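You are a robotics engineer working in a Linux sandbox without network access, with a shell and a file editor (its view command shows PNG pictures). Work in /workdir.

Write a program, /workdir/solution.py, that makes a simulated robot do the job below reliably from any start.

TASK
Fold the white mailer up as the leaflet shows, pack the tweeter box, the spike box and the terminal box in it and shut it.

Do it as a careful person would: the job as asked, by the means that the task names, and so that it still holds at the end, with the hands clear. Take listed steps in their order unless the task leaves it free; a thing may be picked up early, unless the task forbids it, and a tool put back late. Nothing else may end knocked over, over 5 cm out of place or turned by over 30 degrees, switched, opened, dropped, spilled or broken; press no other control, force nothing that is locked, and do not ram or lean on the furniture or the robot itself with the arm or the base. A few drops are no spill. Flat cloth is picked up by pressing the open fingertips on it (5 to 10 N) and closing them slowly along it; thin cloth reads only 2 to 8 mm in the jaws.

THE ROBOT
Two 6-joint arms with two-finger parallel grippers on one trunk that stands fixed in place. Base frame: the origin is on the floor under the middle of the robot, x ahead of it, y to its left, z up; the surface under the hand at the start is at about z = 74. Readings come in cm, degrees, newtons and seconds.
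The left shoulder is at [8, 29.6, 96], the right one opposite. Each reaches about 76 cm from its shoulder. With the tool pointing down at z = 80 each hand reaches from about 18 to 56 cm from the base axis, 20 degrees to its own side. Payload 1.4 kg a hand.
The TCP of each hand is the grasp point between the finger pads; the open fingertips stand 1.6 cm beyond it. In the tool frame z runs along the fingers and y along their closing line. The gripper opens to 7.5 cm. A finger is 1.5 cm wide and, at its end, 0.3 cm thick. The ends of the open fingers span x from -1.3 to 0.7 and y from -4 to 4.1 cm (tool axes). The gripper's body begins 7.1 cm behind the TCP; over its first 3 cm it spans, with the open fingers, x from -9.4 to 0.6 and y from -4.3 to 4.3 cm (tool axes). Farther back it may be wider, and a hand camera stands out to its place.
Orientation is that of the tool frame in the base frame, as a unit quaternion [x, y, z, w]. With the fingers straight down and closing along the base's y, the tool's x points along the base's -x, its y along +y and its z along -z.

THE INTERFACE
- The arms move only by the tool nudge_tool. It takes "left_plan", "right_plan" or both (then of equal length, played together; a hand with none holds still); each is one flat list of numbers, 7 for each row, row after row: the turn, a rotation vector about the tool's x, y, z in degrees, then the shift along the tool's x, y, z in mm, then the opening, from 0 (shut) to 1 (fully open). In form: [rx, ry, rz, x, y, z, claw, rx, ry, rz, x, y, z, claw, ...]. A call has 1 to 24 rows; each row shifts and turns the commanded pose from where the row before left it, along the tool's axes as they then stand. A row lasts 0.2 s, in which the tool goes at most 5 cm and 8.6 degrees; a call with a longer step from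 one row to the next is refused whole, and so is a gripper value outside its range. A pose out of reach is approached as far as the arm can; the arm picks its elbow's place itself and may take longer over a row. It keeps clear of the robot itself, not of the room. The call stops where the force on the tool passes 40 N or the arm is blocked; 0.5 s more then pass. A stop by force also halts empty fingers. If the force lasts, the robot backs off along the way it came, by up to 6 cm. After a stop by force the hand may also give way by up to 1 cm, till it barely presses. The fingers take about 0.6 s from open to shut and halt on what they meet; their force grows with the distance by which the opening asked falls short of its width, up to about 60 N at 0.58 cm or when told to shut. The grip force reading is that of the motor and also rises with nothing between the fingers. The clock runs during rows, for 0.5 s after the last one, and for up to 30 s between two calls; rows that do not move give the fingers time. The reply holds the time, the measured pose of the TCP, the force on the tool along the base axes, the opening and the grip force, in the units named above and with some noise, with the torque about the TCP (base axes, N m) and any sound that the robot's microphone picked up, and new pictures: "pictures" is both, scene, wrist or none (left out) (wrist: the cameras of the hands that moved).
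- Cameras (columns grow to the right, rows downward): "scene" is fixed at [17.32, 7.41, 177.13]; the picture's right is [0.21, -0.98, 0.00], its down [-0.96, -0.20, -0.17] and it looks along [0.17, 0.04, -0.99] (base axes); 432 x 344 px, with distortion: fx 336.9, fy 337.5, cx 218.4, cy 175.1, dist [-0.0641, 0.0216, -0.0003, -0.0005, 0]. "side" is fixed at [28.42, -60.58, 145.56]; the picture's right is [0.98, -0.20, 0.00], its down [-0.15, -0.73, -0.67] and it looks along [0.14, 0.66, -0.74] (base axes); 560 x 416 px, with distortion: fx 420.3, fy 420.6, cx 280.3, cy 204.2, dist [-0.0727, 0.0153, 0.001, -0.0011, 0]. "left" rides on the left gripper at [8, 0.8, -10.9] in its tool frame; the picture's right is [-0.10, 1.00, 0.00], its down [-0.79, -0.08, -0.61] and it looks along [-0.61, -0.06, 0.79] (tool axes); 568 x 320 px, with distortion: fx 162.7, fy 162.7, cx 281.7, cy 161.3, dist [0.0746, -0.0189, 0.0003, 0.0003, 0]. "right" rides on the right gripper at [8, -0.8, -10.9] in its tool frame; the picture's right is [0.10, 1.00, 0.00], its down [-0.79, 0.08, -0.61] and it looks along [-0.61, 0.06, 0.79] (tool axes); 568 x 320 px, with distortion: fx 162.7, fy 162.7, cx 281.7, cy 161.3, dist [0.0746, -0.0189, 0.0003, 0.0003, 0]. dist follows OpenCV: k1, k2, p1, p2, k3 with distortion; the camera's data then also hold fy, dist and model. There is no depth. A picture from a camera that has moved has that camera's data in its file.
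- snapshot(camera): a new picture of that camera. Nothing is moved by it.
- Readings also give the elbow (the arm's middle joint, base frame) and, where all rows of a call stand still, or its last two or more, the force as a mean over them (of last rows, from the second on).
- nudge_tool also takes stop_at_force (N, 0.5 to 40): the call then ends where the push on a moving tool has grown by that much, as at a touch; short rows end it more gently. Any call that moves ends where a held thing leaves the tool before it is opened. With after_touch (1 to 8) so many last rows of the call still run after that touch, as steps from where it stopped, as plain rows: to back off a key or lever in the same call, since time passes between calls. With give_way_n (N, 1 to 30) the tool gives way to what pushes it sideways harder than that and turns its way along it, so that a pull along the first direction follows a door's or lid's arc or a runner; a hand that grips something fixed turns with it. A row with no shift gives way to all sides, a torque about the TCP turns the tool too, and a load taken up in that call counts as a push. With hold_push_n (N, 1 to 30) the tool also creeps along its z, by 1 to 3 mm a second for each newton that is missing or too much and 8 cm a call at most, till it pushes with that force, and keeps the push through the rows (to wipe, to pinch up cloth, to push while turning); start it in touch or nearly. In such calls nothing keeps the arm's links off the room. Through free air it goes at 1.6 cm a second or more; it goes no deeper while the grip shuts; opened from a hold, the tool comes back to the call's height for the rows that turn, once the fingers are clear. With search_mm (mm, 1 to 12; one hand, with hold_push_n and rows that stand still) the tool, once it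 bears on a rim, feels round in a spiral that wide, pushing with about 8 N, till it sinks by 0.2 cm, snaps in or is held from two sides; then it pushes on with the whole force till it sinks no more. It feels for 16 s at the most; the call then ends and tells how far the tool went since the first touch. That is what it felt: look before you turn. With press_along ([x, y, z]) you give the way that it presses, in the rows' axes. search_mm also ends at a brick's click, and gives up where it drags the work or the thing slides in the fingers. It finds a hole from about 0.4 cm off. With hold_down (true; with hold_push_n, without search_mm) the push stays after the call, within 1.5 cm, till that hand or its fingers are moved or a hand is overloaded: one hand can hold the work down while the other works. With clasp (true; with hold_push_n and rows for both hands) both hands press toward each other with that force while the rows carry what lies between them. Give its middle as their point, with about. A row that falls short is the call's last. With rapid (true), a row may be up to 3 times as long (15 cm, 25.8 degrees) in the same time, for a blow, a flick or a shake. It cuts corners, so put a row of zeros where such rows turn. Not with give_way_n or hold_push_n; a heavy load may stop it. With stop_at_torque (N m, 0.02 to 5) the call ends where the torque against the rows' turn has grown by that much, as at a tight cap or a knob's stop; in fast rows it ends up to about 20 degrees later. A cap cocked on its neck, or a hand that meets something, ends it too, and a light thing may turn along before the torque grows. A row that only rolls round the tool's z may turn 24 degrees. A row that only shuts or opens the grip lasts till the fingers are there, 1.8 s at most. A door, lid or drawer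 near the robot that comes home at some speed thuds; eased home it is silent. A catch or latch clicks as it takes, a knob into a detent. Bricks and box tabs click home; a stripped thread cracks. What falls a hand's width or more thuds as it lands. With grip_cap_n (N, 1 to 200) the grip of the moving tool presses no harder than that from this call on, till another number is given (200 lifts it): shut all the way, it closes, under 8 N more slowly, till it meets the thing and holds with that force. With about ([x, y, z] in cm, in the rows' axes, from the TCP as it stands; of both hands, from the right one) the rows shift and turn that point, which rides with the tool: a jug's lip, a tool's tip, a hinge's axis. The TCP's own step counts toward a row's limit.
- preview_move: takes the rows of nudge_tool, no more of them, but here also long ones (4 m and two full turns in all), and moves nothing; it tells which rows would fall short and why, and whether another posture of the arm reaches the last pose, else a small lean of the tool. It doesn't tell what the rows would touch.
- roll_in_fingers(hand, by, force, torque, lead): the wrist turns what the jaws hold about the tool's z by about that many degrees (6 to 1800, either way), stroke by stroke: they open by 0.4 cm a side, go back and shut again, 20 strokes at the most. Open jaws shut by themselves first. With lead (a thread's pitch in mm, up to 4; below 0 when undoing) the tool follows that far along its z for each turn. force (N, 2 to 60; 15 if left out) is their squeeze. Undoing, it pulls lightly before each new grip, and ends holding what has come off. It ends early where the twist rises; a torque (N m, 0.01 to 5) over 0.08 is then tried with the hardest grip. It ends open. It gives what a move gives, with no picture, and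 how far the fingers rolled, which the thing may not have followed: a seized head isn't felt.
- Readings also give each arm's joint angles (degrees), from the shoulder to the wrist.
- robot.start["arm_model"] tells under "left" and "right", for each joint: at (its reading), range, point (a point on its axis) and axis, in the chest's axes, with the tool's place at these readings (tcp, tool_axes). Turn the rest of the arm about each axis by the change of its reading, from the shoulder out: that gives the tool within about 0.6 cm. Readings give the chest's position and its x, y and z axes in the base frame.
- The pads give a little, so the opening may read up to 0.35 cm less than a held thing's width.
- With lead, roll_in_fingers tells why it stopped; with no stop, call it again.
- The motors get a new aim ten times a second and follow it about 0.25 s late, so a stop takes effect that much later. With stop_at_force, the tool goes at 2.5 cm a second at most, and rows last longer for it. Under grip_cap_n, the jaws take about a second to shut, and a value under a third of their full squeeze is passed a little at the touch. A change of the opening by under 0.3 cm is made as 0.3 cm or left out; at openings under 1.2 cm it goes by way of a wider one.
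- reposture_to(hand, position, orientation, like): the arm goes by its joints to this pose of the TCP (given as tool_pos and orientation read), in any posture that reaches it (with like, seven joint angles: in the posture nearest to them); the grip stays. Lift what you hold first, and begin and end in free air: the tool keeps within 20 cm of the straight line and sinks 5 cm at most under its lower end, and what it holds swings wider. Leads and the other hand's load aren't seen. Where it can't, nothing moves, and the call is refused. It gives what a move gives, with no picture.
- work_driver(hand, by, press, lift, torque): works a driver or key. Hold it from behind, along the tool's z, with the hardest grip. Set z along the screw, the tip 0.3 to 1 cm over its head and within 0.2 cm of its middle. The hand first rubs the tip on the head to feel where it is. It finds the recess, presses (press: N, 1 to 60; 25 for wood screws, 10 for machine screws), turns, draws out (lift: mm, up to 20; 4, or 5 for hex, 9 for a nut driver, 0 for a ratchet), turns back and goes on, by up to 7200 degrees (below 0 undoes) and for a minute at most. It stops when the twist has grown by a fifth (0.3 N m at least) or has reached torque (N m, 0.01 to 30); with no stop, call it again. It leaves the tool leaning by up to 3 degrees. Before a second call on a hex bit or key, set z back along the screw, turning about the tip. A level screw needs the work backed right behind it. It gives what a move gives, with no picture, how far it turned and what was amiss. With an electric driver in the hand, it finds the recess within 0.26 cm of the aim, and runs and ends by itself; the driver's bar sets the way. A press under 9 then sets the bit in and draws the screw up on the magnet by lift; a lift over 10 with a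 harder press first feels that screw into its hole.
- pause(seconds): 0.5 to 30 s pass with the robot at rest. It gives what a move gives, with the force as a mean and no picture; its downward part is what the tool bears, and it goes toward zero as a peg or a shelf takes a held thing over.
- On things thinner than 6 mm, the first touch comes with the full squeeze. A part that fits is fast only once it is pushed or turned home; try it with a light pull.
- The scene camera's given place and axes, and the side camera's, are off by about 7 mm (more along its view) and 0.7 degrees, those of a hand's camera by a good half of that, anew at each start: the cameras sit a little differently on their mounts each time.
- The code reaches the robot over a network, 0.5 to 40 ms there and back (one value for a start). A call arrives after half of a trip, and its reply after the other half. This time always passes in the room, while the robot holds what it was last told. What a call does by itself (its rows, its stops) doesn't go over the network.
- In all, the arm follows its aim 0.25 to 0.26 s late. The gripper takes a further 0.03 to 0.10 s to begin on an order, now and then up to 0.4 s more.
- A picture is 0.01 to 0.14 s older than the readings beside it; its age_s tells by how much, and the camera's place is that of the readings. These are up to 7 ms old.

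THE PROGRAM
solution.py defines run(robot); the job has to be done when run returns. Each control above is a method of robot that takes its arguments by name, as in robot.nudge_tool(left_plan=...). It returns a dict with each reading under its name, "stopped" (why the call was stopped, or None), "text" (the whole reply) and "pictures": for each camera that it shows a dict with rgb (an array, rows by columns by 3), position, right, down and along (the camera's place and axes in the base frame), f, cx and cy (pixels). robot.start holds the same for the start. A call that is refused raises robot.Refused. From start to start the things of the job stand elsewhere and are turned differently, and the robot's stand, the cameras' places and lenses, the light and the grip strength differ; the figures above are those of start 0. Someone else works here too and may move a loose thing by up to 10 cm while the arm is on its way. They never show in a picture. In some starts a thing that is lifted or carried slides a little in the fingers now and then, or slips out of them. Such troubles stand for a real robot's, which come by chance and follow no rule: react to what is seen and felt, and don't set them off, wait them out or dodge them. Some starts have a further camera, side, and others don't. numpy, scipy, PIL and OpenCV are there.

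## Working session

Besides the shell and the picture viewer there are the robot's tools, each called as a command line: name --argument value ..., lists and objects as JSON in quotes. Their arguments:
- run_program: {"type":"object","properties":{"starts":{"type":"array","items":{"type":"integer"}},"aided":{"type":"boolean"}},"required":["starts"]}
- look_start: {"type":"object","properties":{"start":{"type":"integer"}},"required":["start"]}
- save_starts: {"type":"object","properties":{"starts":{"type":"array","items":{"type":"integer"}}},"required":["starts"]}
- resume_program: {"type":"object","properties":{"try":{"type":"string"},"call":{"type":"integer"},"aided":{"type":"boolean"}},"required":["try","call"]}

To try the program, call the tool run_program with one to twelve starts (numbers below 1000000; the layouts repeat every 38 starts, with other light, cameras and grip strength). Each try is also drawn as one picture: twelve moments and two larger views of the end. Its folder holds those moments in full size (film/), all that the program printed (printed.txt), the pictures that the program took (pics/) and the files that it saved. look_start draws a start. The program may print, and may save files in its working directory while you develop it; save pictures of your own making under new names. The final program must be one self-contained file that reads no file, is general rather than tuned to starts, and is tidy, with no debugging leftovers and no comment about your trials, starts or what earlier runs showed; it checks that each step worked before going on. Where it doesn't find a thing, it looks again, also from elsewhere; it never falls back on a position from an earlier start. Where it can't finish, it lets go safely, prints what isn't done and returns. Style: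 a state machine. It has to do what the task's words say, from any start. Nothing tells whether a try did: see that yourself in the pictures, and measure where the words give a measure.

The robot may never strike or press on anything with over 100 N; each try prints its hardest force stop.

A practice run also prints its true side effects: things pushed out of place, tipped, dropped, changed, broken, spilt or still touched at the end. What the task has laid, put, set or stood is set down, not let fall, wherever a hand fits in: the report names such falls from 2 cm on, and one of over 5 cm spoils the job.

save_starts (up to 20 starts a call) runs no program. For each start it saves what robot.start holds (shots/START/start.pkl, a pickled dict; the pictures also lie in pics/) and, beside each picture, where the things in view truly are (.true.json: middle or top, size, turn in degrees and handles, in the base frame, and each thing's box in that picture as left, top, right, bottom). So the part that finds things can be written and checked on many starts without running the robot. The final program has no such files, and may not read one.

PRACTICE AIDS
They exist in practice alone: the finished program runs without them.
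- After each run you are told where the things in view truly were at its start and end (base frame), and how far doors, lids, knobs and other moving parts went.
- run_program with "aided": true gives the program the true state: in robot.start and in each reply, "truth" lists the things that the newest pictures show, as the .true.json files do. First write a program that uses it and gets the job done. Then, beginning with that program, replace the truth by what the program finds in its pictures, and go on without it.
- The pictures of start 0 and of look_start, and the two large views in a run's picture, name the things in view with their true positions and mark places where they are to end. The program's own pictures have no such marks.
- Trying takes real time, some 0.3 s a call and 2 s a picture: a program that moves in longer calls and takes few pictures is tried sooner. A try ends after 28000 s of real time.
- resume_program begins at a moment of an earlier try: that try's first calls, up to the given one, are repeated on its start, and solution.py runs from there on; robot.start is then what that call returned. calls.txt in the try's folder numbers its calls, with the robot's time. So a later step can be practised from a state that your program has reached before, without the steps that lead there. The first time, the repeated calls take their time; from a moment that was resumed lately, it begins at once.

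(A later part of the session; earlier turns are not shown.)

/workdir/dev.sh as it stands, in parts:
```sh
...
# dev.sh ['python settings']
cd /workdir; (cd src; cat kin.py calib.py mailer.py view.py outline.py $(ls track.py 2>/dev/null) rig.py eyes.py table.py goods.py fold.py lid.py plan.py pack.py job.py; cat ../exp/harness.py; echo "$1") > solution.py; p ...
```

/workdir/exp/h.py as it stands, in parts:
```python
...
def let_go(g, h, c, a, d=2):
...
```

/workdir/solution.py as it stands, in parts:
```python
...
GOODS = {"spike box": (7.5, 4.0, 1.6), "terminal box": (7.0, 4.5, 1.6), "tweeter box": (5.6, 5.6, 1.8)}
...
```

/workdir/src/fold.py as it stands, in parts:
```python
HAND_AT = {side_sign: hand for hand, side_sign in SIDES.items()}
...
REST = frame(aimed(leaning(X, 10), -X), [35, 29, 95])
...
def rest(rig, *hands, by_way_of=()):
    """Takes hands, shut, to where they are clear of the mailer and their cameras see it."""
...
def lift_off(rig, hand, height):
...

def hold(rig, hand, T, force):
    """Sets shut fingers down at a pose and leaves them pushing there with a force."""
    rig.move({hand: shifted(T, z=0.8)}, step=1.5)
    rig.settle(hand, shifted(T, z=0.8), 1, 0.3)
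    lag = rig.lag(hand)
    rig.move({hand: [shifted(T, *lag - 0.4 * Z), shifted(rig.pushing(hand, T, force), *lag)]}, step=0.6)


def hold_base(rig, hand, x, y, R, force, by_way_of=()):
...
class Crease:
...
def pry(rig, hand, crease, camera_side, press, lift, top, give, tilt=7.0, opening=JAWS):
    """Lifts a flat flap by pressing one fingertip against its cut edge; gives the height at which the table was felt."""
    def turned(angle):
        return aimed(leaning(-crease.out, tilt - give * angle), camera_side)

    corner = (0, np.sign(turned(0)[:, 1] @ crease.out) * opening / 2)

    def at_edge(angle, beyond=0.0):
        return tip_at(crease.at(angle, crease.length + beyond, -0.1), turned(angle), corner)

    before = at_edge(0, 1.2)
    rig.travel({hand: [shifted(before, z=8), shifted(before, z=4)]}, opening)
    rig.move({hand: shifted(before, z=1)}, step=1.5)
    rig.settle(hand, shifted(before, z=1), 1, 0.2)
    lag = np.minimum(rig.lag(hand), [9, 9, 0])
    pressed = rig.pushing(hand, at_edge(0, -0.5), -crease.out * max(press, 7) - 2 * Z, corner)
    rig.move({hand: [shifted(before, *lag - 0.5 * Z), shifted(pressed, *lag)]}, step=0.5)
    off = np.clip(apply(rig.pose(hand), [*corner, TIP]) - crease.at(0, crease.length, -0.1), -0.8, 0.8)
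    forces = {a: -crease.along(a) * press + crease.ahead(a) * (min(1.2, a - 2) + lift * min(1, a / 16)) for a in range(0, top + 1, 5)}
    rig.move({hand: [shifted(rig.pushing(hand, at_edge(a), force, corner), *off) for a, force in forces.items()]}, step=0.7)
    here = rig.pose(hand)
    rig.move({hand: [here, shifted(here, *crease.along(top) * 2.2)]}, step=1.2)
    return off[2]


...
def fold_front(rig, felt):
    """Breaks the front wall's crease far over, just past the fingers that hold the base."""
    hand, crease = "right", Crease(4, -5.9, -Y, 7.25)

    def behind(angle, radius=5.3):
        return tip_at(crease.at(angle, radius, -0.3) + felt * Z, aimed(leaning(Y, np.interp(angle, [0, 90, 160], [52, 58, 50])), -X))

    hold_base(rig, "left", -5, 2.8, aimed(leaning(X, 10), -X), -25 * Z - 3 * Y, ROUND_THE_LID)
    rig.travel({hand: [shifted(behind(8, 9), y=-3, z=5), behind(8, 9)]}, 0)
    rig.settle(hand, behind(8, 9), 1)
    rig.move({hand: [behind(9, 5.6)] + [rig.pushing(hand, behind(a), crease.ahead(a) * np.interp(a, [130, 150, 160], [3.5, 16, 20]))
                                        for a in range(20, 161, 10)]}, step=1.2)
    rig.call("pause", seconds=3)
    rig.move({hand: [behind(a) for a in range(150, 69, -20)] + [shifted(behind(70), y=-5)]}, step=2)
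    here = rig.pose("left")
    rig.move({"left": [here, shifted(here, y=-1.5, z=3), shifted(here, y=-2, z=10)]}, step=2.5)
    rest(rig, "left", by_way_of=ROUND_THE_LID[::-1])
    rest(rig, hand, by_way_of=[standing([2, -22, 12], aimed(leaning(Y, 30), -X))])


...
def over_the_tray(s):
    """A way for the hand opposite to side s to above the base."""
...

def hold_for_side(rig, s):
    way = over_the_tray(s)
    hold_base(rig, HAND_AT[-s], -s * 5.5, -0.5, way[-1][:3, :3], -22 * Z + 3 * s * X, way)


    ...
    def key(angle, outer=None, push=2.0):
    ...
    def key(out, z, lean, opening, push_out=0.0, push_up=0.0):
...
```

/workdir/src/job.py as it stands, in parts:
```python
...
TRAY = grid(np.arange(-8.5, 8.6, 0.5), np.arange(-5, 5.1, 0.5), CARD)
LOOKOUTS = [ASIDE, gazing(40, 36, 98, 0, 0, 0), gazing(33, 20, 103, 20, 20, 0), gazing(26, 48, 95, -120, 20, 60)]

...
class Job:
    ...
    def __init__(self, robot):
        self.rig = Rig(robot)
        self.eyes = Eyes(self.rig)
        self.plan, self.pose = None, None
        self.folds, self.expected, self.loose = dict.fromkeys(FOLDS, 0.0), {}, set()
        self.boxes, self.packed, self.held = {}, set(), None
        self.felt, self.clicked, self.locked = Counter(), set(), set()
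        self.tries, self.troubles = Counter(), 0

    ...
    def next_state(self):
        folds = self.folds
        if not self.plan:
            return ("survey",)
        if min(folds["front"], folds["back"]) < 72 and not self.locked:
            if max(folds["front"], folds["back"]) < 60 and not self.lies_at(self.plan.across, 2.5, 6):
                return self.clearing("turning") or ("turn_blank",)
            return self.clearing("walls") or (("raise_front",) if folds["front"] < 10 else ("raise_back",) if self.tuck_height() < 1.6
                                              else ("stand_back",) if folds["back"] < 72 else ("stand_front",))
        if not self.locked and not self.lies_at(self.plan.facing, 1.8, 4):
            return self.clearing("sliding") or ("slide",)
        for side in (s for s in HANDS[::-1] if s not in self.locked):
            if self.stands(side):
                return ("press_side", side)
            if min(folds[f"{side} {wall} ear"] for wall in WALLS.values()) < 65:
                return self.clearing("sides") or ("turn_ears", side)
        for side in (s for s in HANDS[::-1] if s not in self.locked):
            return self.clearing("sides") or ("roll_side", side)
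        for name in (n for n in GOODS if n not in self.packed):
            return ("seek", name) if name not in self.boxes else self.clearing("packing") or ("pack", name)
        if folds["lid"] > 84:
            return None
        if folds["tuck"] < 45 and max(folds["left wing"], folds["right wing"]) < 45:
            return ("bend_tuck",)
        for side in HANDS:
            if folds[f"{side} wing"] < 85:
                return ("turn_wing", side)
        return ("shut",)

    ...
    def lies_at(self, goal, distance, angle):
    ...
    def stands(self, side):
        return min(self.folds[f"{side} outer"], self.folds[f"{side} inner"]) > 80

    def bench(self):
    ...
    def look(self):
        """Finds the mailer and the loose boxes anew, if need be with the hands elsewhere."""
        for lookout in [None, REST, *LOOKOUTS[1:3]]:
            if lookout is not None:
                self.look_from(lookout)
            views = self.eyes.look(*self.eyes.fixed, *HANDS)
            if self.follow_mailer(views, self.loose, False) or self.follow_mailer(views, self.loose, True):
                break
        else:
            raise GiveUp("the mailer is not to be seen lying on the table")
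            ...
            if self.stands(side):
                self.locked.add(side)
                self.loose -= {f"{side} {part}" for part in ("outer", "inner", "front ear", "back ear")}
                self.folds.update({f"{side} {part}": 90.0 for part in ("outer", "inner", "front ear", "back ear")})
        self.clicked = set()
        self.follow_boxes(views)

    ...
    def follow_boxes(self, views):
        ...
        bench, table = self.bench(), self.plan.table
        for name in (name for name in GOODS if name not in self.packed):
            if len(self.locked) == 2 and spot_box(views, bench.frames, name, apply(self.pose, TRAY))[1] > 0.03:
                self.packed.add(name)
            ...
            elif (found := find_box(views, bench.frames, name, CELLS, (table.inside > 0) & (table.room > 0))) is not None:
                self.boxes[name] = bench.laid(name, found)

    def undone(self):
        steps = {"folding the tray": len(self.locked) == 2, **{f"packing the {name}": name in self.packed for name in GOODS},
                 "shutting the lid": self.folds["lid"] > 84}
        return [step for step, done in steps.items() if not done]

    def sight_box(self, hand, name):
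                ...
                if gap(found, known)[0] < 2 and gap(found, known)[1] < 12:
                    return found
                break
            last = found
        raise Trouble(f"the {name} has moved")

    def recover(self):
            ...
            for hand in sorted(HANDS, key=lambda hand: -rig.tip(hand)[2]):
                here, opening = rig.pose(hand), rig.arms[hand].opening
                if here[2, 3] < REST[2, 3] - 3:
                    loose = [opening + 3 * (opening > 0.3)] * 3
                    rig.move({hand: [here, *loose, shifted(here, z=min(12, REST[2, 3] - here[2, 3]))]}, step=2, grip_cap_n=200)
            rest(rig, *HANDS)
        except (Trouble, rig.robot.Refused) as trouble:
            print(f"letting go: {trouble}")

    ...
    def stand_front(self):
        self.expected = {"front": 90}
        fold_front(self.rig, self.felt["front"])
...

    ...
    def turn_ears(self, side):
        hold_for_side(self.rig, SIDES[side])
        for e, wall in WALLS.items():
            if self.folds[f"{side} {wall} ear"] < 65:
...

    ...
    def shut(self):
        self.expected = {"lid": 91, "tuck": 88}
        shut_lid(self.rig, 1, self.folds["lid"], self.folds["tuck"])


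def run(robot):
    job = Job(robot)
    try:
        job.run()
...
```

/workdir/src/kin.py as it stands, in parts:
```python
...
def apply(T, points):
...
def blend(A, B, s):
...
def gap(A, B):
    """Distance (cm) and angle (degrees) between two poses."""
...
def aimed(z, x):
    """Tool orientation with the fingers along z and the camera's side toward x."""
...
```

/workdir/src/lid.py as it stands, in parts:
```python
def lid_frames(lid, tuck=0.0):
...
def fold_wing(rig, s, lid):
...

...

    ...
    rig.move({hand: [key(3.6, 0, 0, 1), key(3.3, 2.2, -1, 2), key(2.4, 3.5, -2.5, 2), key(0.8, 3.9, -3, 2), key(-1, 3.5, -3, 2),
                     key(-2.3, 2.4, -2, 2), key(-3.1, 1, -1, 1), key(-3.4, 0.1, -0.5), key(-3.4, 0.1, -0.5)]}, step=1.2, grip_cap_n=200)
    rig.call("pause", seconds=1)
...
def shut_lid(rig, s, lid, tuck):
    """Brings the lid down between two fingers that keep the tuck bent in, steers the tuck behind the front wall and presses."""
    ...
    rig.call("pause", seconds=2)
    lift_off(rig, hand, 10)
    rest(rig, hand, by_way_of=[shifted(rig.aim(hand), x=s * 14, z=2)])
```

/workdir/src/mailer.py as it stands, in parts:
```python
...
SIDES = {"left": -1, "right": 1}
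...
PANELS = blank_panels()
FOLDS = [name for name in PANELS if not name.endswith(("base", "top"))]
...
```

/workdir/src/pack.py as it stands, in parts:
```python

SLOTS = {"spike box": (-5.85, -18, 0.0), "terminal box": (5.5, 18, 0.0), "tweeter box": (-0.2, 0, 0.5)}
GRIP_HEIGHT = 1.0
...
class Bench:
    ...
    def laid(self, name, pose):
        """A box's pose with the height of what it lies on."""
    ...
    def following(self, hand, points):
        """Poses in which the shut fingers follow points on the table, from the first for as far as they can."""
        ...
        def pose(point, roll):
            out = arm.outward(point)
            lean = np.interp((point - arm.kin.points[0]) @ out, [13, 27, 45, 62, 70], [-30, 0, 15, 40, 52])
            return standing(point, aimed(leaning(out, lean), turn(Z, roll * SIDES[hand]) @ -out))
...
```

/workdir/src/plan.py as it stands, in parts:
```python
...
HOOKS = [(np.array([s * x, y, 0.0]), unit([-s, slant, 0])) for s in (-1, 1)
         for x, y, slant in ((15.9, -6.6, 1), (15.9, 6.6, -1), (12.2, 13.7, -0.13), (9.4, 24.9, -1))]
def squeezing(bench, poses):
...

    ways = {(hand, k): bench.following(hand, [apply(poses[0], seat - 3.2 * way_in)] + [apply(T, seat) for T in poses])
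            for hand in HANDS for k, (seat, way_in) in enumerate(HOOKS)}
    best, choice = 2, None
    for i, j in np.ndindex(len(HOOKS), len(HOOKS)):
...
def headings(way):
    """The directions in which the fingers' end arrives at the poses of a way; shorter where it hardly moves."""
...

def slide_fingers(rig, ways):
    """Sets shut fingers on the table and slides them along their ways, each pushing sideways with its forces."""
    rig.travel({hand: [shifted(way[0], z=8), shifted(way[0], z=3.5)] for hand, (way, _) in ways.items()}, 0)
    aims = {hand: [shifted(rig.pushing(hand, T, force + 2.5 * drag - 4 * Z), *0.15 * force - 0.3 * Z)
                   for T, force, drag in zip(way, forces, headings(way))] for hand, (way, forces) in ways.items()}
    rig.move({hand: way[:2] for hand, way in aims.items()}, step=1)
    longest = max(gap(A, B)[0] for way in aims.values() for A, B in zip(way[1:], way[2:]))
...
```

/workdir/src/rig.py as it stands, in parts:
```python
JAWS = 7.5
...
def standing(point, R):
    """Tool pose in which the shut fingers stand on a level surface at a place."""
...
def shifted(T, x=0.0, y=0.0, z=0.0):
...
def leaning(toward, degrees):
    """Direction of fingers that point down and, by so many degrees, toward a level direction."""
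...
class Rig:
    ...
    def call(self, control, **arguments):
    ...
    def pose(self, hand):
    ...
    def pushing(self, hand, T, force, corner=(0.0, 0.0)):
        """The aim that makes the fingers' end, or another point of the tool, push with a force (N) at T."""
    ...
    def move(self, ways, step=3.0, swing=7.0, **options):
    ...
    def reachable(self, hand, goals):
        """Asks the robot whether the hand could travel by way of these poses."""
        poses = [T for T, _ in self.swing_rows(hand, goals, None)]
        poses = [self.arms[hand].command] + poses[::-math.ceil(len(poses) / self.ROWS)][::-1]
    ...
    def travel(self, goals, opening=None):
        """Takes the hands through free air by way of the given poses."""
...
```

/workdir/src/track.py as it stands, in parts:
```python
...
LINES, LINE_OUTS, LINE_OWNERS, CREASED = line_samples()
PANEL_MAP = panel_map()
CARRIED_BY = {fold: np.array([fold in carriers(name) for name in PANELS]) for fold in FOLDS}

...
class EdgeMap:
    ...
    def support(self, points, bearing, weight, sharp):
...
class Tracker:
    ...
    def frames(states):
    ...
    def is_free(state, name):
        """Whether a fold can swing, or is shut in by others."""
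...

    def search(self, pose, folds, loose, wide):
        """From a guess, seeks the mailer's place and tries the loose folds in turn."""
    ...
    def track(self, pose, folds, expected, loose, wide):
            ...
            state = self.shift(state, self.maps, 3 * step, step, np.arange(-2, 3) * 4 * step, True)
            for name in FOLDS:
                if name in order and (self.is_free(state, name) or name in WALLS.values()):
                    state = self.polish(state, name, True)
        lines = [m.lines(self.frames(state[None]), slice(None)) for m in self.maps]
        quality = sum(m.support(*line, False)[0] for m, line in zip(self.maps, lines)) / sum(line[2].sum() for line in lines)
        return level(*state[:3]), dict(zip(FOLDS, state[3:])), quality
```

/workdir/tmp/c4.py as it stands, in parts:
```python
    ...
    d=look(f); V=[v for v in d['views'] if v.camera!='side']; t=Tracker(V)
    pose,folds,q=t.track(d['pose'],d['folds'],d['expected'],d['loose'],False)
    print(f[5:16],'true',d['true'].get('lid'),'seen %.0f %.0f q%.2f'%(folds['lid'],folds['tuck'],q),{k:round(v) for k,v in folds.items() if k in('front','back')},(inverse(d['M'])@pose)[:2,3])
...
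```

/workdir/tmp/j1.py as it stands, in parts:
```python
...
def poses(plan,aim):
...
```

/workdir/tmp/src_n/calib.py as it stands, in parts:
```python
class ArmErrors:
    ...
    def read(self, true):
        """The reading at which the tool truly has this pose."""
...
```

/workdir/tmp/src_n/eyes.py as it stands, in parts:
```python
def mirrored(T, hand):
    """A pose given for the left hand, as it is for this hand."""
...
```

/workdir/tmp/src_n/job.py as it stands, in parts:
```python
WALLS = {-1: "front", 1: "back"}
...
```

```bash
cd /workdir && python3 - <<'P'
import re
def sub(f,a,b,n=1):
    s=open('src/'+f).read(); assert s.count(a)>=1,(f,a); open('src/'+f,'w').write(s.replace(a,b) if n==0 else s.replace(a,b,n))
sub('rig.py','''        """Asks the robot whether the hand could travel by way of these poses."""
''','''        """Asks the robot whether the open hand could travel by way of these poses."""
        if self.arms[hand].claw < 1:
            self.move({hand: [JAWS] * 3})
''')
sub('fold.py','''    pressed = rig.pushing(hand, at_edge(0, -0.5), -crease.out * max(press, 7) - 2 * Z, corner)
    rig.move({hand: [shifted(before, *lag - 0.5 * Z), shifted(pressed, *lag)]}, step=0.5)
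''','''    touching = shifted(rig.pushing(hand, at_edge(0, -0.5), -crease.out * 3 - 4 * Z, corner), z=-0.3)
    pressed = rig.pushing(hand, at_edge(0, -0.5), -crease.out * max(press, 7) - 2 * Z, corner)
    rig.move({hand: [shifted(T, *lag) for T in (shifted(before, z=-0.7), touching, pressed)]}, step=0.5)
''')
sub('fold.py','''np.interp(a, [130, 150, 160], [3.5, 16, 20]))
                                        for a in range(20, 161, 10)]}''','''np.interp(a, [130, 150, 155], [3.5, 16, 18]))
                                        for a in range(15, 156, 10)]}''')
sub('fold.py','''def hold_for_side(rig, s):
    way = over_the_tray(s)
    hold_base(rig, HAND_AT[-s], -s * 5.5, -0.5, way[-1][:3, :3], -22 * Z + 3 * s * X, way)
''','''def hold_for_side(rig, s, aside=5.5):
    way = over_the_tray(s)
    hold_base(rig, HAND_AT[-s], -s * aside, -0.5, way[-1][:3, :3], -24 * Z + 3 * s * X, way)
''')
sub('job.py','''        hold_for_side(self.rig, SIDES[side])
        for e''','''        hold_for_side(self.rig, SIDES[side], 1)
        for e''')
sub('job.py','self.expected = {"front": 90}','self.expected = {"front": 88}')
sub('pack.py','''SLOTS = {"spike box": (-5.85, -18, 0.0), "terminal box": (5.5, 18, 0.0), "tweeter box": (-0.2, 0, 0.5)}''',
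 '''SLOTS = {"spike box": (-5.7, -18, 0.0), "terminal box": (5.2, 18, 0.0), "tweeter box": (-0.3, 0, 0.7)}''')
sub('pack.py','[13, 27, 45, 62, 70], [-30, 0, 15, 40, 52]','[13, 19, 26, 42, 46, 50, 58, 66, 70], [-30, -8, -5, -6, -2, 8, 26, 44, 54]')
sub('lid.py','key(-3.4, 0.1, -0.5), key(-3.4, 0.1, -0.5)]','key(-3.4, 0.5, -0.5), key(-3.4, 0.5, -0.5)]')
sub('lid.py','key(-3.1, 1, -1, 1)','key(-3.1, 1.2, -1, 1)')
sub('plan.py','''    ways = {(hand, k): bench.following(hand, [apply(poses[0], seat - 3.2 * way_in)] + [apply(T, seat) for T in poses])
            for hand in HANDS for k, (seat, way_in) in enumerate(HOOKS)}
''','''    def hooked(hand, seat, way_in):
        seats = [apply(T, seat) for T in poses]
        return max((bench.following(hand, [apply(poses[0], seat - run_up * way_in), *seats]) for run_up in (3.2, 1.8)), key=len)

    ways = {(hand, k): hooked(hand, *hook) for hand in HANDS for k, hook in enumerate(HOOKS)}
''')
sub('plan.py','''    aims = {hand: [shifted(rig.pushing(hand, T, force + 2.5 * drag - 4 * Z), *0.15 * force - 0.3 * Z)
                   for T, force, drag in zip(way, forces, headings(way))] for hand, (way, forces) in ways.items()}
''','''    aims = {hand: [sliding_aim(rig, hand, *place) for place in zip(way, forces, headings(way))] for hand, (way, forces) in ways.items()}
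''')
sub('plan.py','''def slide_fingers(rig, ways):''','''def sliding_aim(rig, hand, T, force, heading):
    aim = shifted(rig.pushing(hand, T, force + 2.5 * heading - 4 * Z), *0.15 * force - 0.3 * Z)
    return blend(T, aim, min(1, 6.5 / gap(T, aim)[0]))


def slide_fingers(rig, ways):''')
sub('job.py','''            if max(folds["front"], folds["back"]) < 60 and not self.lies_at(self.plan.across, 2.5, 6):
''','''            slack = 2.5 + 0.5 * self.tries["turn_blank",]
            if max(folds["front"], folds["back"]) < 10 and not self.lies_at(self.plan.across, slack, 2.5 * slack):
''')
sub('job.py','''        if folds["lid"] > 84:
            return None
''','''        if folds["lid"] > 70:
            return None if folds["lid"] > SHUT else ("press_shut",)
''')
sub('job.py','self.folds["lid"] > 84}','self.folds["lid"] > SHUT}')
sub('job.py','''LOOKOUTS = ''','''SHUT = 86.5
LOOKOUTS = ''')
sub('job.py','''        return min(self.folds[f"{side} outer"], self.folds[f"{side} inner"]) > 80
''','''        return self.folds[f"{side} outer"] > 80
''')
sub('job.py','''        for name in (name for name in GOODS if name not in self.packed):
            if len''','''        for name in (name for name in GOODS if name not in self.packed and name != self.sighted):
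            if len''')
sub('job.py','''                self.boxes[name] = bench.laid(name, found)
''','''                self.boxes[name] = bench.laid(name, found)
        self.sighted = None
''')
sub('job.py','self.boxes, self.packed, self.held = {}, set(), None','self.boxes, self.packed, self.held, self.sighted = {}, set(), None, None')
sub('job.py','''                    return found
                break
''','''                    return found
                self.sighted = name
                break
''')
sub('job.py','''                here, opening = rig.pose(hand), rig.arms[hand].opening
                if here[2, 3] < REST[2, 3] - 3:
                    loose = [opening + 3 * (opening > 0.3)] * 3
                    rig.move({hand: [here, *loose, shifted(here, z=min(12, REST[2, 3] - here[2, 3]))]}, step=2, grip_cap_n=200)
            rest(rig, *HANDS)
''','''                if gap(rig.pose(hand), mirrored(REST, hand))[0] > 3:
                    with suppress(Trouble):
                        let_go(rig, hand)
            rest(rig, *HANDS)
''')
sub('fold.py','''def hold(rig, hand, T, force):''','''def let_go(rig, hand):
    """Stops pushing, opens, draws the fingers back and lifts them."""
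    here = rig.pose(hand)
    back = shifted(here, *-7 * here[:3, 2])
    up = shifted(back, z=np.clip(REST[2, 3] - back[2, 3], 0, 10))
    rig.move({hand: [here, *[rig.arms[hand].opening + 2.5] * 4, back, up]}, step=2, grip_cap_n=200)


def hold(rig, hand, T, force):''')
sub('job.py','''        shut_lid(self.rig, 1, self.folds["lid"], self.folds["tuck"])
''','''        shut_lid(self.rig, 1, self.folds["lid"], self.folds["tuck"])

    def press_shut(self):
        self.expected = {"lid": 91, "tuck": 88}
        press_lid(self.rig, 1, self.folds["lid"])
''')
sub('lid.py','''    lift_off(rig, hand, 10)
    rest(rig, hand, by_way_of=[shifted(rig.aim(hand), x=s * 14, z=2)])''','''    lift_off(rig, hand, 10)
    rest(rig, hand, by_way_of=[shifted(rig.aim(hand), x=s * 14, z=2)])


def press_lid(rig, s, lid):
    """Presses a lid that stands ajar home by its front edge."""
    hand, R = HAND_AT[s], aimed(leaning(-s * X, 10), s * X)
    ajar, home = (standing(apply(lid_frames(angle)["lid"], [0, 23, 0]), R) for angle in (lid, 90))
    rig.travel({hand: [shifted(ajar, x=s * 14, z=8), shifted(ajar, z=4)]}, 0)
    rig.move({hand: ajar}, step=1.5)
    rig.move({hand: rig.pushing(hand, home, -22 * Z)}, step=0.8)
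    rig.call("pause", seconds=2)
    lift_off(rig, hand, 8)
    rest(rig, hand, by_way_of=[shifted(rig.aim(hand), x=s * 14, z=2)])''')
sub('track.py','''        lines = [m.lines(self.frames(state[None]), slice(None)) for m in self.maps]
''','''        if state[3 + FOLDS.index("lid")] > 72:
            state = self.seated(state)
        lines = [m.lines(self.frames(state[None]), slice(None)) for m in self.maps]
''')
sub('track.py','''    def search(self, pose''','''    def seated(self, state):
        """A lid that is nearly shut stands as high as the hands' cameras still see an edge where its front would be."""
        states = self.turned(state, "lid", np.arange(70, 93), "tuck")
        lines = [(m, *m.lines(self.frames(states), LID_FRONT)) for m in self.maps if m.view.camera in HANDS]
        evidence = np.mean([m.support(points, bearing, 1 / LID_FRONT.sum(), True) for m, points, bearing, _ in lines], 0)
        return states[np.argmax(evidence >= 0.55 * evidence.max())] if evidence.max() > 0.1 else state

    def search(self, pose''')
sub('track.py','''CARRIED_BY = ''','''LID_FRONT = (LINE_OWNERS == list(PANELS).index("tuck")) & CREASED
CARRIED_BY = ''')
P
sed -i 's/    print(f\[5:16\].*/    print(f[5:16],d["true"].get("lid"),folds["lid"],q); continue/' tmp/c4.py; python3 tmp/c4.py; sed -n 1,60p tmp/t8.py
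```

```text
091_start2/ 91.4 87.0 0.3671174645316664
091_start23 91.3 87.0 0.3739742422387708
091_start3/ 91.3 89.0 0.3972396090874383
091_start4/ 81.8 77.0 0.3398328896492299
091_start5/ 91.4 85.0 0.3928797953989453
091_start6/ 91.3 87.0 0.35893145530933673
exec(open('/workdir/off.py').read()); exec(open('/workdir/mock2.py').read())
L=pickle.load(open('/workdir/tmp/lay.pkl','rb'))
FIX={2:(16.5,-54.5),14:(27.5,-44.5),16:(17.5,-49.5),26:(16.5,-39.5),33:(22.5,-39.5),34:(27.5,-54.5)}
def layout(st):
    B,boxes,d=L[st]; t=Table.__new__(Table); t.front,t.right=FIX.get(st,(d['front'],d['right'])); t.left=t.right+108
    t.inside=np.minimum(CELLS[...,0]-t.front,np.minimum(CELLS[...,1]-t.right,t.left-CELLS[...,1]))
    t.standing=(CELLS[...,0]>t.front+49.5)&(abs(CELLS[...,1]-t.right-54)<20)|(CELLS[...,1]>t.left+1)
    t.room=distance_from(t.standing|(np.hypot(CELLS[...,0],CELLS[...,1])<COLUMN)); return B,dict(boxes),t
if __name__=='__main__':
  ims=[]
  for st in map(int,sys.argv[1:]):
    t0=time.time(); B,boxes,t=layout(st); g=Rig(Mock(st)); rest(g,*HANDS); P=Plan(t); now,later=P.needs('turning',B); o='%d '%st
    D=P.drags(B); o+='room %.1f '%min(value_at(t.room,apply(T,EDGES)).min() for T in between(D))
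    im=np.full(CELLS.shape[:2]+(3,),255,np.uint8); im[t.inside>0]=(150,190,220); im[later]=(200,200,200); im[now]=(170,170,170); im[blank_cells([B])]=240; im[t.room<0]=60
    for n,p in boxes.items(): im[cells_under([apply(p,footprint(n))])]=(0,0,255)
    for rnd in range(9):
        b=Bench(g,t,placed(B,{}),boxes); m=next(((n,m) for n in GOODS for m in [b.clearing(n,now,later,False)] if m),None)
        if not m: break
        n,m=m; o+='| %s %s %s '%(n[:2],m[0],m[1][0])
        boxes[n]=m[3]@inverse(m[2]) if m[0]=='park' else shifted(boxes[n],*(m[2][-1]-m[2][0])[:3,3])
    for n in GOODS:
        c=value_at(distance_from(later),rim_of(n,boxes[n])).min()
        if c<=0 or not b.packing_grip(n,boxes[n]): o+='| %s STUCK now=%.1f later=%.1f'%(n[:2],value_at(distance_from(now),rim_of(n,boxes[n])).min(),c)
    pose=B
    for k in range(4):
        D=P.drags(pose)
        try: W=squeezing(Bench(g,t,placed(pose,{}),boxes),D)
        except Trouble as e:
            o+=' NO DRAG '+str(pose[:2,3]); b=Bench(g,t,placed(pose,{}),boxes)
            for h in HANDS: print(h,[(apply(pose,s)[:2].round(),len(b.following(h,[apply(pose,s-3.2*w)]+[apply(T,s) for T in D]))) for s,w in HOOKS])
            break
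        c=len(W['left'][0]); o+=' d%d/%d'%(c,len(D)+1); pose=D[c-2]
        if c==len(D)+1: break
    for n,p in boxes.items(): im[cells_under([apply(p,footprint(n))])]=(0,160,0)
    print(o,'%.0fs p%d'%(time.time()-t0,g.robot.previews),flush=True); im=cv2.resize(im[::-1,::-1],None,fx=2,fy=2,interpolation=0); cv2.putText(im,str(st),(5,20),0,.6,(255,0,0),2); cv2.imwrite(f'/workdir/tmp/pl{st}.png',im)Traceback (most recent call last):
  File "/workdir/tmp/c4.py", line 13, in <module>
    print(A)
          ^
NameError: name 'A' is not defined
```

```bash
cd /workdir && python3 - <<'P'
def sub(f,a,b,n=1):
    s=open('src/'+f).read(); assert s.count(a)>=1,(f,a); open('src/'+f,'w').write(s.replace(a,b) if n==0 else s.replace(a,b,n))
sub('job.py','''                self.locked.add(side)
                self.loose -= {f"{side} {part}" for part in ("outer", "inner", "front ear", "back ear")}
                self.folds.update({f"{side} {part}": 90.0 for part in ("outer", "inner", "front ear", "back ear")})
''','''                held = {*WALLS.values(), *(f"{side} {part}" for part in ("outer", "inner", "front ear", "back ear"))}
                self.locked.add(side)
                self.loose -= held
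                self.folds.update(dict.fromkeys(held, 90.0))
''')
sub('track.py','''            for name in FOLDS:
                if name in order and (self.is_free(state, name) or name in WALLS.values()):
''','''            for name in FOLDS:
                if name in order and self.is_free(state, name):
''')
P
sed -i 's/^    pose,folds,q=t.track/    d["folds"].update(front=90,back=90); d["loose"]-={"front","back"}\n&/; /^print(A)/d' tmp/c4.py; python3 tmp/c4.py; cat mock2.py | head -30; (time python3 tmp/t8.py $(seq 0 18)) > tmp/pa.txt 2>&1 & (python3 tmp/t8.py $(seq 19 37)) > tmp/pb.txt 2>&1; wait; cat tmp/pa.txt tmp/pb.txt
```

```text
091_start2/ 91.4 91.0 0.3800401469543007
091_start23 91.3 90.0 0.3986874609586154
091_start3/ 91.3 91.0 0.4022955815893794
091_start4/ 81.8 80.0 0.37054949789033936
091_start5/ 91.4 91.0 0.40669014913061846
091_start6/ 91.3 89.0 0.36599747269123584
"""kinematic stand-in + checks; exec after off.py"""
for f in ''.split():
    if os.path.exists(f'/workdir/src/{f}.py'): exec(compile(open(f'/workdir/src/{f}.py').read(),f'src/{f}.py','exec'))
class Mock:
    class Refused(Exception): pass
    def __init__(s, st):
        s.start=tl.start(st); s.r={k:v for k,v in s.start.items() if k not in('arm_model',)}; s.r['text']=''; s.r['stopped']=None
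        s.T={h:frame(Rot.from_quat(s.r[h+'_orientation']).as_matrix(),s.r[h+'_tool_pos']) for h in HANDS}; s.calls=0; s.log=[]; s.width=0
    def nudge_tool(s, left_plan=None, right_plan=None, **o):
        s.calls+=1
        for h,p in zip(HANDS,(left_plan,right_plan)):
            if p is None: continue
            p=np.reshape(p,(-1,7)); assert len(p)<=24; n=len(p)
            for row in p:
                assert np.linalg.norm(row[:3])<=8.6 and np.linalg.norm(row[3:6])<=50 and 0<=row[6]<=1, row
                s.T[h]=s.T[h]@frame(Rot.from_rotvec(np.radians(row[:3])).as_matrix(),row[3:6]/10); s.r[h+'_opening']=max(s.width,7.5*row[6])
            s.r[h+'_tool_pos']=list(s.T[h][:3,3]); s.r[h+'_orientation']=list(Rot.from_matrix(s.T[h][:3,:3]).as_quat())
        s.r['time_s']+=.5+.2*n
        return dict(s.r)
    def preview_move(s,**o): s.previews=getattr(s,'previews',0)+1; return {'text':'every row is in reach'}
    def snapshot(s,camera): return dict(s.r)
    def pause(s,seconds): s.r['time_s']+=seconds; return dict(s.r)
def hand_points(w, hand):
    P, tag = [], []
    for d in np.arange(0, 7.2, .7):
        for x in np.linspace(np.interp(d, [0, 5.3, 7.1], [-.8, -6, -8.3]), .5, 2 + int(d)):
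            for t in (0, .5, 1):
                for sg in (-1, 1): P.append((x, sg * (w / 2 + t * min(.3 + .6 * d, 2.6)), TIP - d)); tag.append('tip' if d < 1.5 else 'finger')
    def box(name, *r):
        for p in np.stack(np.meshgrid(*[np.linspace(a, b, int((b - a) / 1.1) + 2) for a, b in r]), -1).reshape(-1, 3): P.append(p); tag.append(name)
0 room 1.7 | sp park r | te park r  d10/10 7s p48
1 room 5.5 | sp park r  d13/13 5s p21
2 room 2.7 | sp park r | tw park l  d11/11 6s p37
3 room 1.5 | sp park r | te park l  d16/16 7s p33
4 room 3.5 | sp park r | te park l  d11/11 5s p39
5 room 2.5 | sp park r | te park r  d18/18 9s p38
6 room 0.5 | sp park r | te park r  d21/21 8s p36
7 room 2.5 | te park r | tw park l  d14/16 d8/8 9s p39
8 room 1.5 | sp park r | te park r | tw park l  d14/16 d8/8 10s p53
9 room 2.5 | sp park l | te park r | tw park l  d8/8 7s p84
10 room 2.5 | sp park r | te park r  d9/9 5s p37
11 room 0.5 | sp park r | te park r | tw park l  d9/9 6s p54
12 room 1.5 | tw park l  d15/15 4s p23
13 room 3.5 | sp park r | tw park l  d8/8 3s p38
14 room 3.5 | sp park r | tw park l  d11/11 3s p38
15 room 2.3 | sp park r | te park r | tw park l  d15/22 d9/9 8s p56
16 room 3.5 | te park r | tw park l  d8/8 4s p39
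17 room 2.5 | sp park r | te park r | tw park l  d12/12 5s p54
18 room 3.1 | sp park r | te park r | tw park l  d14/14 5s p54

real	1m57.065s
user	1m54.809s
sys	0m0.178s
19 room 2.5 | sp park r | tw park l  d11/11 2s p38
20 room 2.5 | sp park r  d15/15 3s p21
21 room 1.5 | sp park r | sp park r | te STUCK now=1.5 later=-5.9 d17/18 d8/8 7s p62
22 room 2.5 | te park r  d13/13 4s p22
23 room 7.5 | sp park r | te park r | te park l  d8/8 6s p49
24 room 2.5 | sp park r | te park r | tw park l  d14/15 d8/8 10s p54
25 room 3.5 | tw park l  d16/16 5s p23
26 room 2.5 | te park r  d13/14 d8/8 7s p22
27 room 3.5 | te park r | tw park l  d15/15 6s p34
28 room 4.5 | sp park r | te park r | tw park l  d14/14 8s p54
29 room 1.5 | sp park r | te park r  d10/10 3s p32
30 room 4.5 | sp draw r | sp park r | tw park l  d13/13 4s p37
31 room 2.7 | sp park r | te park r  d16/16 4s p37
32 room 0.5 | sp park r | tw park l  d20/20 5s p38
33 room 0.5 | sp park r | te park r  d17/17 4s p37
34 room 0.5 | te park r | tw park l  d17/17 4s p39
35 room 2.5 | sp park r | tw park l  d13/15 d8/8 7s p53
36 room 3.5 | sp park r | tw park l  d19/19 4s p32
37 room 4.5 | sp park r | te park r  d10/10 5s p39
```

```bash
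cd /workdir && wc -l src/*.py && cat dev.sh o.sh mk.sh && cat exp/harness.py
```

```text
    82 src/calib.py
    71 src/eyes.py
   271 src/fold.py
    69 src/goods.py
   336 src/job.py
   176 src/kin.py
   126 src/lid.py
    62 src/mailer.py
   142 src/outline.py
   209 src/pack.py
    99 src/plan.py
   242 src/rig.py
    54 src/table.py
   200 src/track.py
   107 src/view.py
  2246 total
#!/bin/bash
# dev.sh ['python settings']
cd /workdir; (cd src; cat kin.py calib.py mailer.py view.py outline.py $(ls track.py 2>/dev/null) rig.py eyes.py table.py goods.py fold.py lid.py plan.py pack.py job.py; cat ../exp/harness.py; echo "$1") > solution.py; python3 -m py_compile solution.py; python3 -m pyflakes solution.py 2>/dev/null | head
#!/bin/bash
# o.sh [RUN]: out.txt of the newest (or given) run, all starts, compact
r=${1:-$(ls /workdir/runs | tail -1 | cut -c1-3)}
for d in /workdir/runs/$r*; do echo "== $(basename $d)"; python3 - $d/out.txt <<'P'
import sys,re
t=open(sys.argv[1]).read()
t=re.sub(r' out of reach,\s*: row [\d, ]+\(row \d+: ',' OOR ',t); t=re.sub(r'the arm |cm and |\.0 degrees\)?|degrees\)?','',t)
print(re.sub(r' +',' ',t.replace('\n',' ')).replace(' #','\n#') if len(sys.argv)>2 else re.sub(r' +',' ',t.replace('\n',' ')))
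P
done
#!/bin/bash
cd /workdir; cat "$@" > solution.py; python3 -m py_compile solution.py


import pickle, os, sys, time, io, glob, traceback
np.set_printoptions(precision=2, suppress=True, linewidth=170)
import builtins
say = builtins.print
def print(*a, file=None, **k):
    if file: return say(*a, file=file)
    with open('out.txt', 'a') as f: say(*a, file=f)
SHORT = lambda n: n[13:].replace(' wall top', ' top').replace('lid wing', 'wing').replace(' wall', '').replace(' flap', '')
TINY = lambda n: n.replace('left ', 'L').replace('right ', 'R').replace(' ear', 'E').replace('front', 'f').replace('back', 'b') if ' ' in n else n
def truth_pose(T):
    A = [(0, 0)]; B = [T['']['centre'][:2]]
    for n in ('front', 'back', 'left outer', 'right outer'):
        if n in T: A.append(PANELS[n][1]); B.append(T[n]['pivot'][:2])
    A = np.array(A, float); B = np.array(B); a = A - A.mean(0); c = B - B.mean(0)
    th = np.degrees(np.arctan2((a[:, 0] * c[:, 1] - a[:, 1] * c[:, 0]).sum(), (a * c).sum())) if len(A) > 2 else T['']['yaw']
    R = turn(Z, th); return frame(R, np.r_[B.mean(0) - R[:2, :2] @ A.mean(0), 74])
def true_now(job, *cams):
    job.rig.truth = {}
    for c in cams or ('scene',): job.rig.call('snapshot', camera=c)
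    T = {SHORT(n): t for n, t in job.rig.truth.items() if n.startswith('white mailer')}
    return job.G @ truth_pose(T), {n: t['now'] for n, t in T.items() if 'now' in t}
def xyz(T): return '(%.1f %.1f %.0f)' % (T[0, 3], T[1, 3], yaw_of(T))
class DevRig(Rig):
    n = 0; t = 0
    def call(s, control, **a):
        r = Rig.call(s, control, **a); s.n += control != 'preview_move' or COUNT_PREVIEWS; s.t = r.get('time_s', s.t)
        if control == 'snapshot':
            s.pics = getattr(s, 'pics', 0) + 1
            for t in r.get('truth') or (): s.truth[t['name']] = t
        if control == 'nudge_tool':
            for l in r['text'].split('\n'):
                if not re.match(r"(time_s|stops so|chest|(left|right)(_| joints allow))", l) or "click" in l: print('  >>%d' % s.n, re.sub(r'approached as far as the arm can|\(1 is at the shoulder\)|\(the readings are.*|; the commanded.*|stopped in |the force on the tool passed its limit at | hand\b|heard: ', '', l)[:130])
        if control == 'preview_move': return r
        with open('log.txt', 'a') as f:
            print(s.n, '%.1f' % s.t, control, {k: v for k, v in a.items() if not k.endswith('_plan')} or '', *('%s tip %s z %s aim %s F %s g %.1f |' % (h[0], s.tip(h).round(1), np.degrees(np.arcsin(s.pose(h)[:2, 2])).round(0), apply(s.aim(h), [0, 0, TIP]).round(1), s.force(h).round(0), s.arms[h].opening) for h in HANDS if h + '_plan' in a), s.watch() if WATCH and control == 'nudge_tool' else '', file=f)
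        return r
    def watch(s):
        T = {}
        for c in WATCH_CAMS:
            s.n += 1
            for t in s.robot.snapshot(camera=c).get('truth') or ():
                if t['name'].startswith('white mailer'): T[SHORT(t['name'])] = t
        o = ' '.join('%s=%.0f' % (TINY(n), T[n]['now']) if n in T else '?' for n in WATCH)
        if '' in T:
            M = inverse(s.work) @ s.G @ truth_pose(T)
            if gap(M, np.eye(4))[0] > .25 or gap(M, np.eye(4))[1] > 1: o += ' M' + xyz(M)
            if T['']['centre'][2] > 74.4: o += ' up%.1f' % (T['']['centre'][2] - 74.15)
        return o
class Pickler(pickle.Pickler):
    def persistent_id(s, o):
        if o is s.robot: return 'robot'
        if isinstance(o, type) and globals().get(o.__name__) is o and o.__module__ == Job.__module__: return o.__name__
class Unpickler(pickle.Unpickler):
    def persistent_load(s, i): return s.robot if i == 'robot' else globals()[i]
def packed_view(v): return {**v.__dict__, 'rgb': cv2.imencode('.png', (v.rgb - 4).astype(np.uint8))[1]}
class DevJob(Job):
    TRIES = 3; G = None; looks = 0; shown = {}
    def __init__(s, robot):
        Job.__init__(s, robot); s.rig.__class__ = DevRig; s.rig.truth = {}
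    def enter(s, name, args):
        for A in s.rig.arms.values(): A.errors.views = []
        with open('ck_%d.pkl' % s.rig.n, 'wb') as f: p = Pickler(f); p.robot = s.rig.robot; p.dump(s)
        s.state = name
        print('#%d %s %s' % (s.rig.n, name, ' '.join(a.split()[0] for a in args if isinstance(a, str))), args[1][0] + ' ' + xyz(args[1][2] @ inverse(args[1][1])) if name == 'park' else '', flush=True)
        if name in STOP_AT or s.rig.n > LAST_CALL: raise GiveUp('stop')
        Job.enter(s, name, args)
    def survey(s):
        Job.survey(s); t = s.plan.table; print('   table', t.front, t.right, t.left, xyz(s.plan.across), xyz(s.pose), list(s.eyes.fixed))
    def look(s):
        s.rig.truth = {}; old = dict(s.boxes); was = set(s.packed); Job.look(s); o = ''
        for n in GOODS:
            t = s.rig.truth.get(n)
            if t and s.G is not None:
                P = s.G @ level(*t['centre'][:2], t['yaw'])
                if n in s.packed:
                    if n not in was: o += ' %s in %s z%.1f' % (n[:2], xyz(inverse(s.pose) @ P), t['centre'][2] - 74)
                elif n not in s.boxes or gap(P, s.boxes[n])[0] > 1: o += ' %s MISSEEN %s true %s' % (n[:2], xyz(s.boxes[n]) if n in s.boxes else None, xyz(P))
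            if n in s.boxes and (n not in old or gap(old[n], s.boxes[n])[0] > 1.2): o += ' %s now %s' % (n[:2], xyz(s.boxes[n]))
        o += ''.join(' %s packed' % n[:2] for n in s.packed - was if n not in s.rig.truth)
        if o: print('  ', o)
    def follow_mailer(s, views, loose, wide):
        T = {SHORT(n): t for n, t in s.rig.truth.items() if n.startswith('white mailer')}; M = None
        true = {n: t['now'] for n, t in T.items() if 'now' in t}
        for n in [n for n in true if 'inner' in n]:
            if n[:-5] + 'top' in true: true[n] = (true[n] + true[n[:-5] + 'top']) / 2
            else: del true[n]
        if '' in T:
            M = truth_pose(T)
            if s.G is None: s.rig.G = s.G = s.pose @ inverse(M)
            M = s.G @ M
        if not wide: pickle.dump(dict(views=[packed_view(v) for v in views], pose=s.pose, folds=s.folds, loose=set(loose), expected=s.expected, state=s.state, M=M, true=true, locked=set(s.locked)), open('look_%03d.pkl' % s.rig.n, 'wb'))
        before = s.pose
        if not Job.follow_mailer(s, views, loose, wide): print('  NOT SEEN', wide); return False
        new = {n: a for n, a in s.folds.items() if abs(a - s.shown.get(n, 0)) > 3.5}; s.shown = {**s.shown, **new}
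        o = ' '.join('%s=%.0f' % (TINY(n), a) for n, a in new.items())
        if gap(before, s.pose)[0] > .5 or gap(before, s.pose)[1] > 1.5: o += ' moved ' + (xyz(inverse(before) @ s.pose) if gap(before, s.pose)[1] < 10 else 'to ' + xyz(s.pose))
        if M is not None:
            if gap(M, s.pose)[0] > .45 or gap(M, s.pose)[1] > 1.3: o += ' POSE ERR ' + xyz(inverse(M) @ s.pose)
            o += ''.join(' ERR %s %.0f/%.0f' % (TINY(n), s.folds[n], true[n]) for n in s.loose if n in true and abs(s.folds[n] - true[n]) > 9)
        if o: print('    ', o)
        return True
def run(robot):
    t0 = time.time()
    if RESUME:
        with open(glob.glob('/workdir/runs/%s/ck_%d.pkl' % RESUME)[0], 'rb') as f: u = Unpickler(f); u.robot = robot; job = u.load()
        job.tries = Counter(); job.rig.G = job.G
        for A in job.rig.arms.values():
            if not hasattr(A, 'lead'): A.command, A.lead, A.lost = A.aim, np.zeros(6), True
        if not hasattr(job, 'expected'):
            job.folds = {n: job.folds[n] for n in FOLDS}; job.expected = {}; job.packed = set(job.packed); job.clicked = set(); job.troubles = job.rig.clicks = 0
            job.loose = {n for n in FOLDS if abs(job.folds[n]) > 3 and not (n.split()[0] in job.locked and 'wing' not in n)}
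        PREPARE(job)
    else: job = DevJob(robot)
    try: MAIN(job); print('DONE'); say('DONE')
    except GiveUp as e: print('GIVE UP', e); say('GIVE UP', e)
    print('t=%.0f real %.0f' % (job.rig.t, time.time() - t0))
WATCH = (); WATCH_CAMS = ('scene',); COUNT_PREVIEWS = True; RESUME = None; STOP_AT = (); LAST_CALL = 1200; PREPARE = lambda job: None; MAIN = lambda job: job.run()
```

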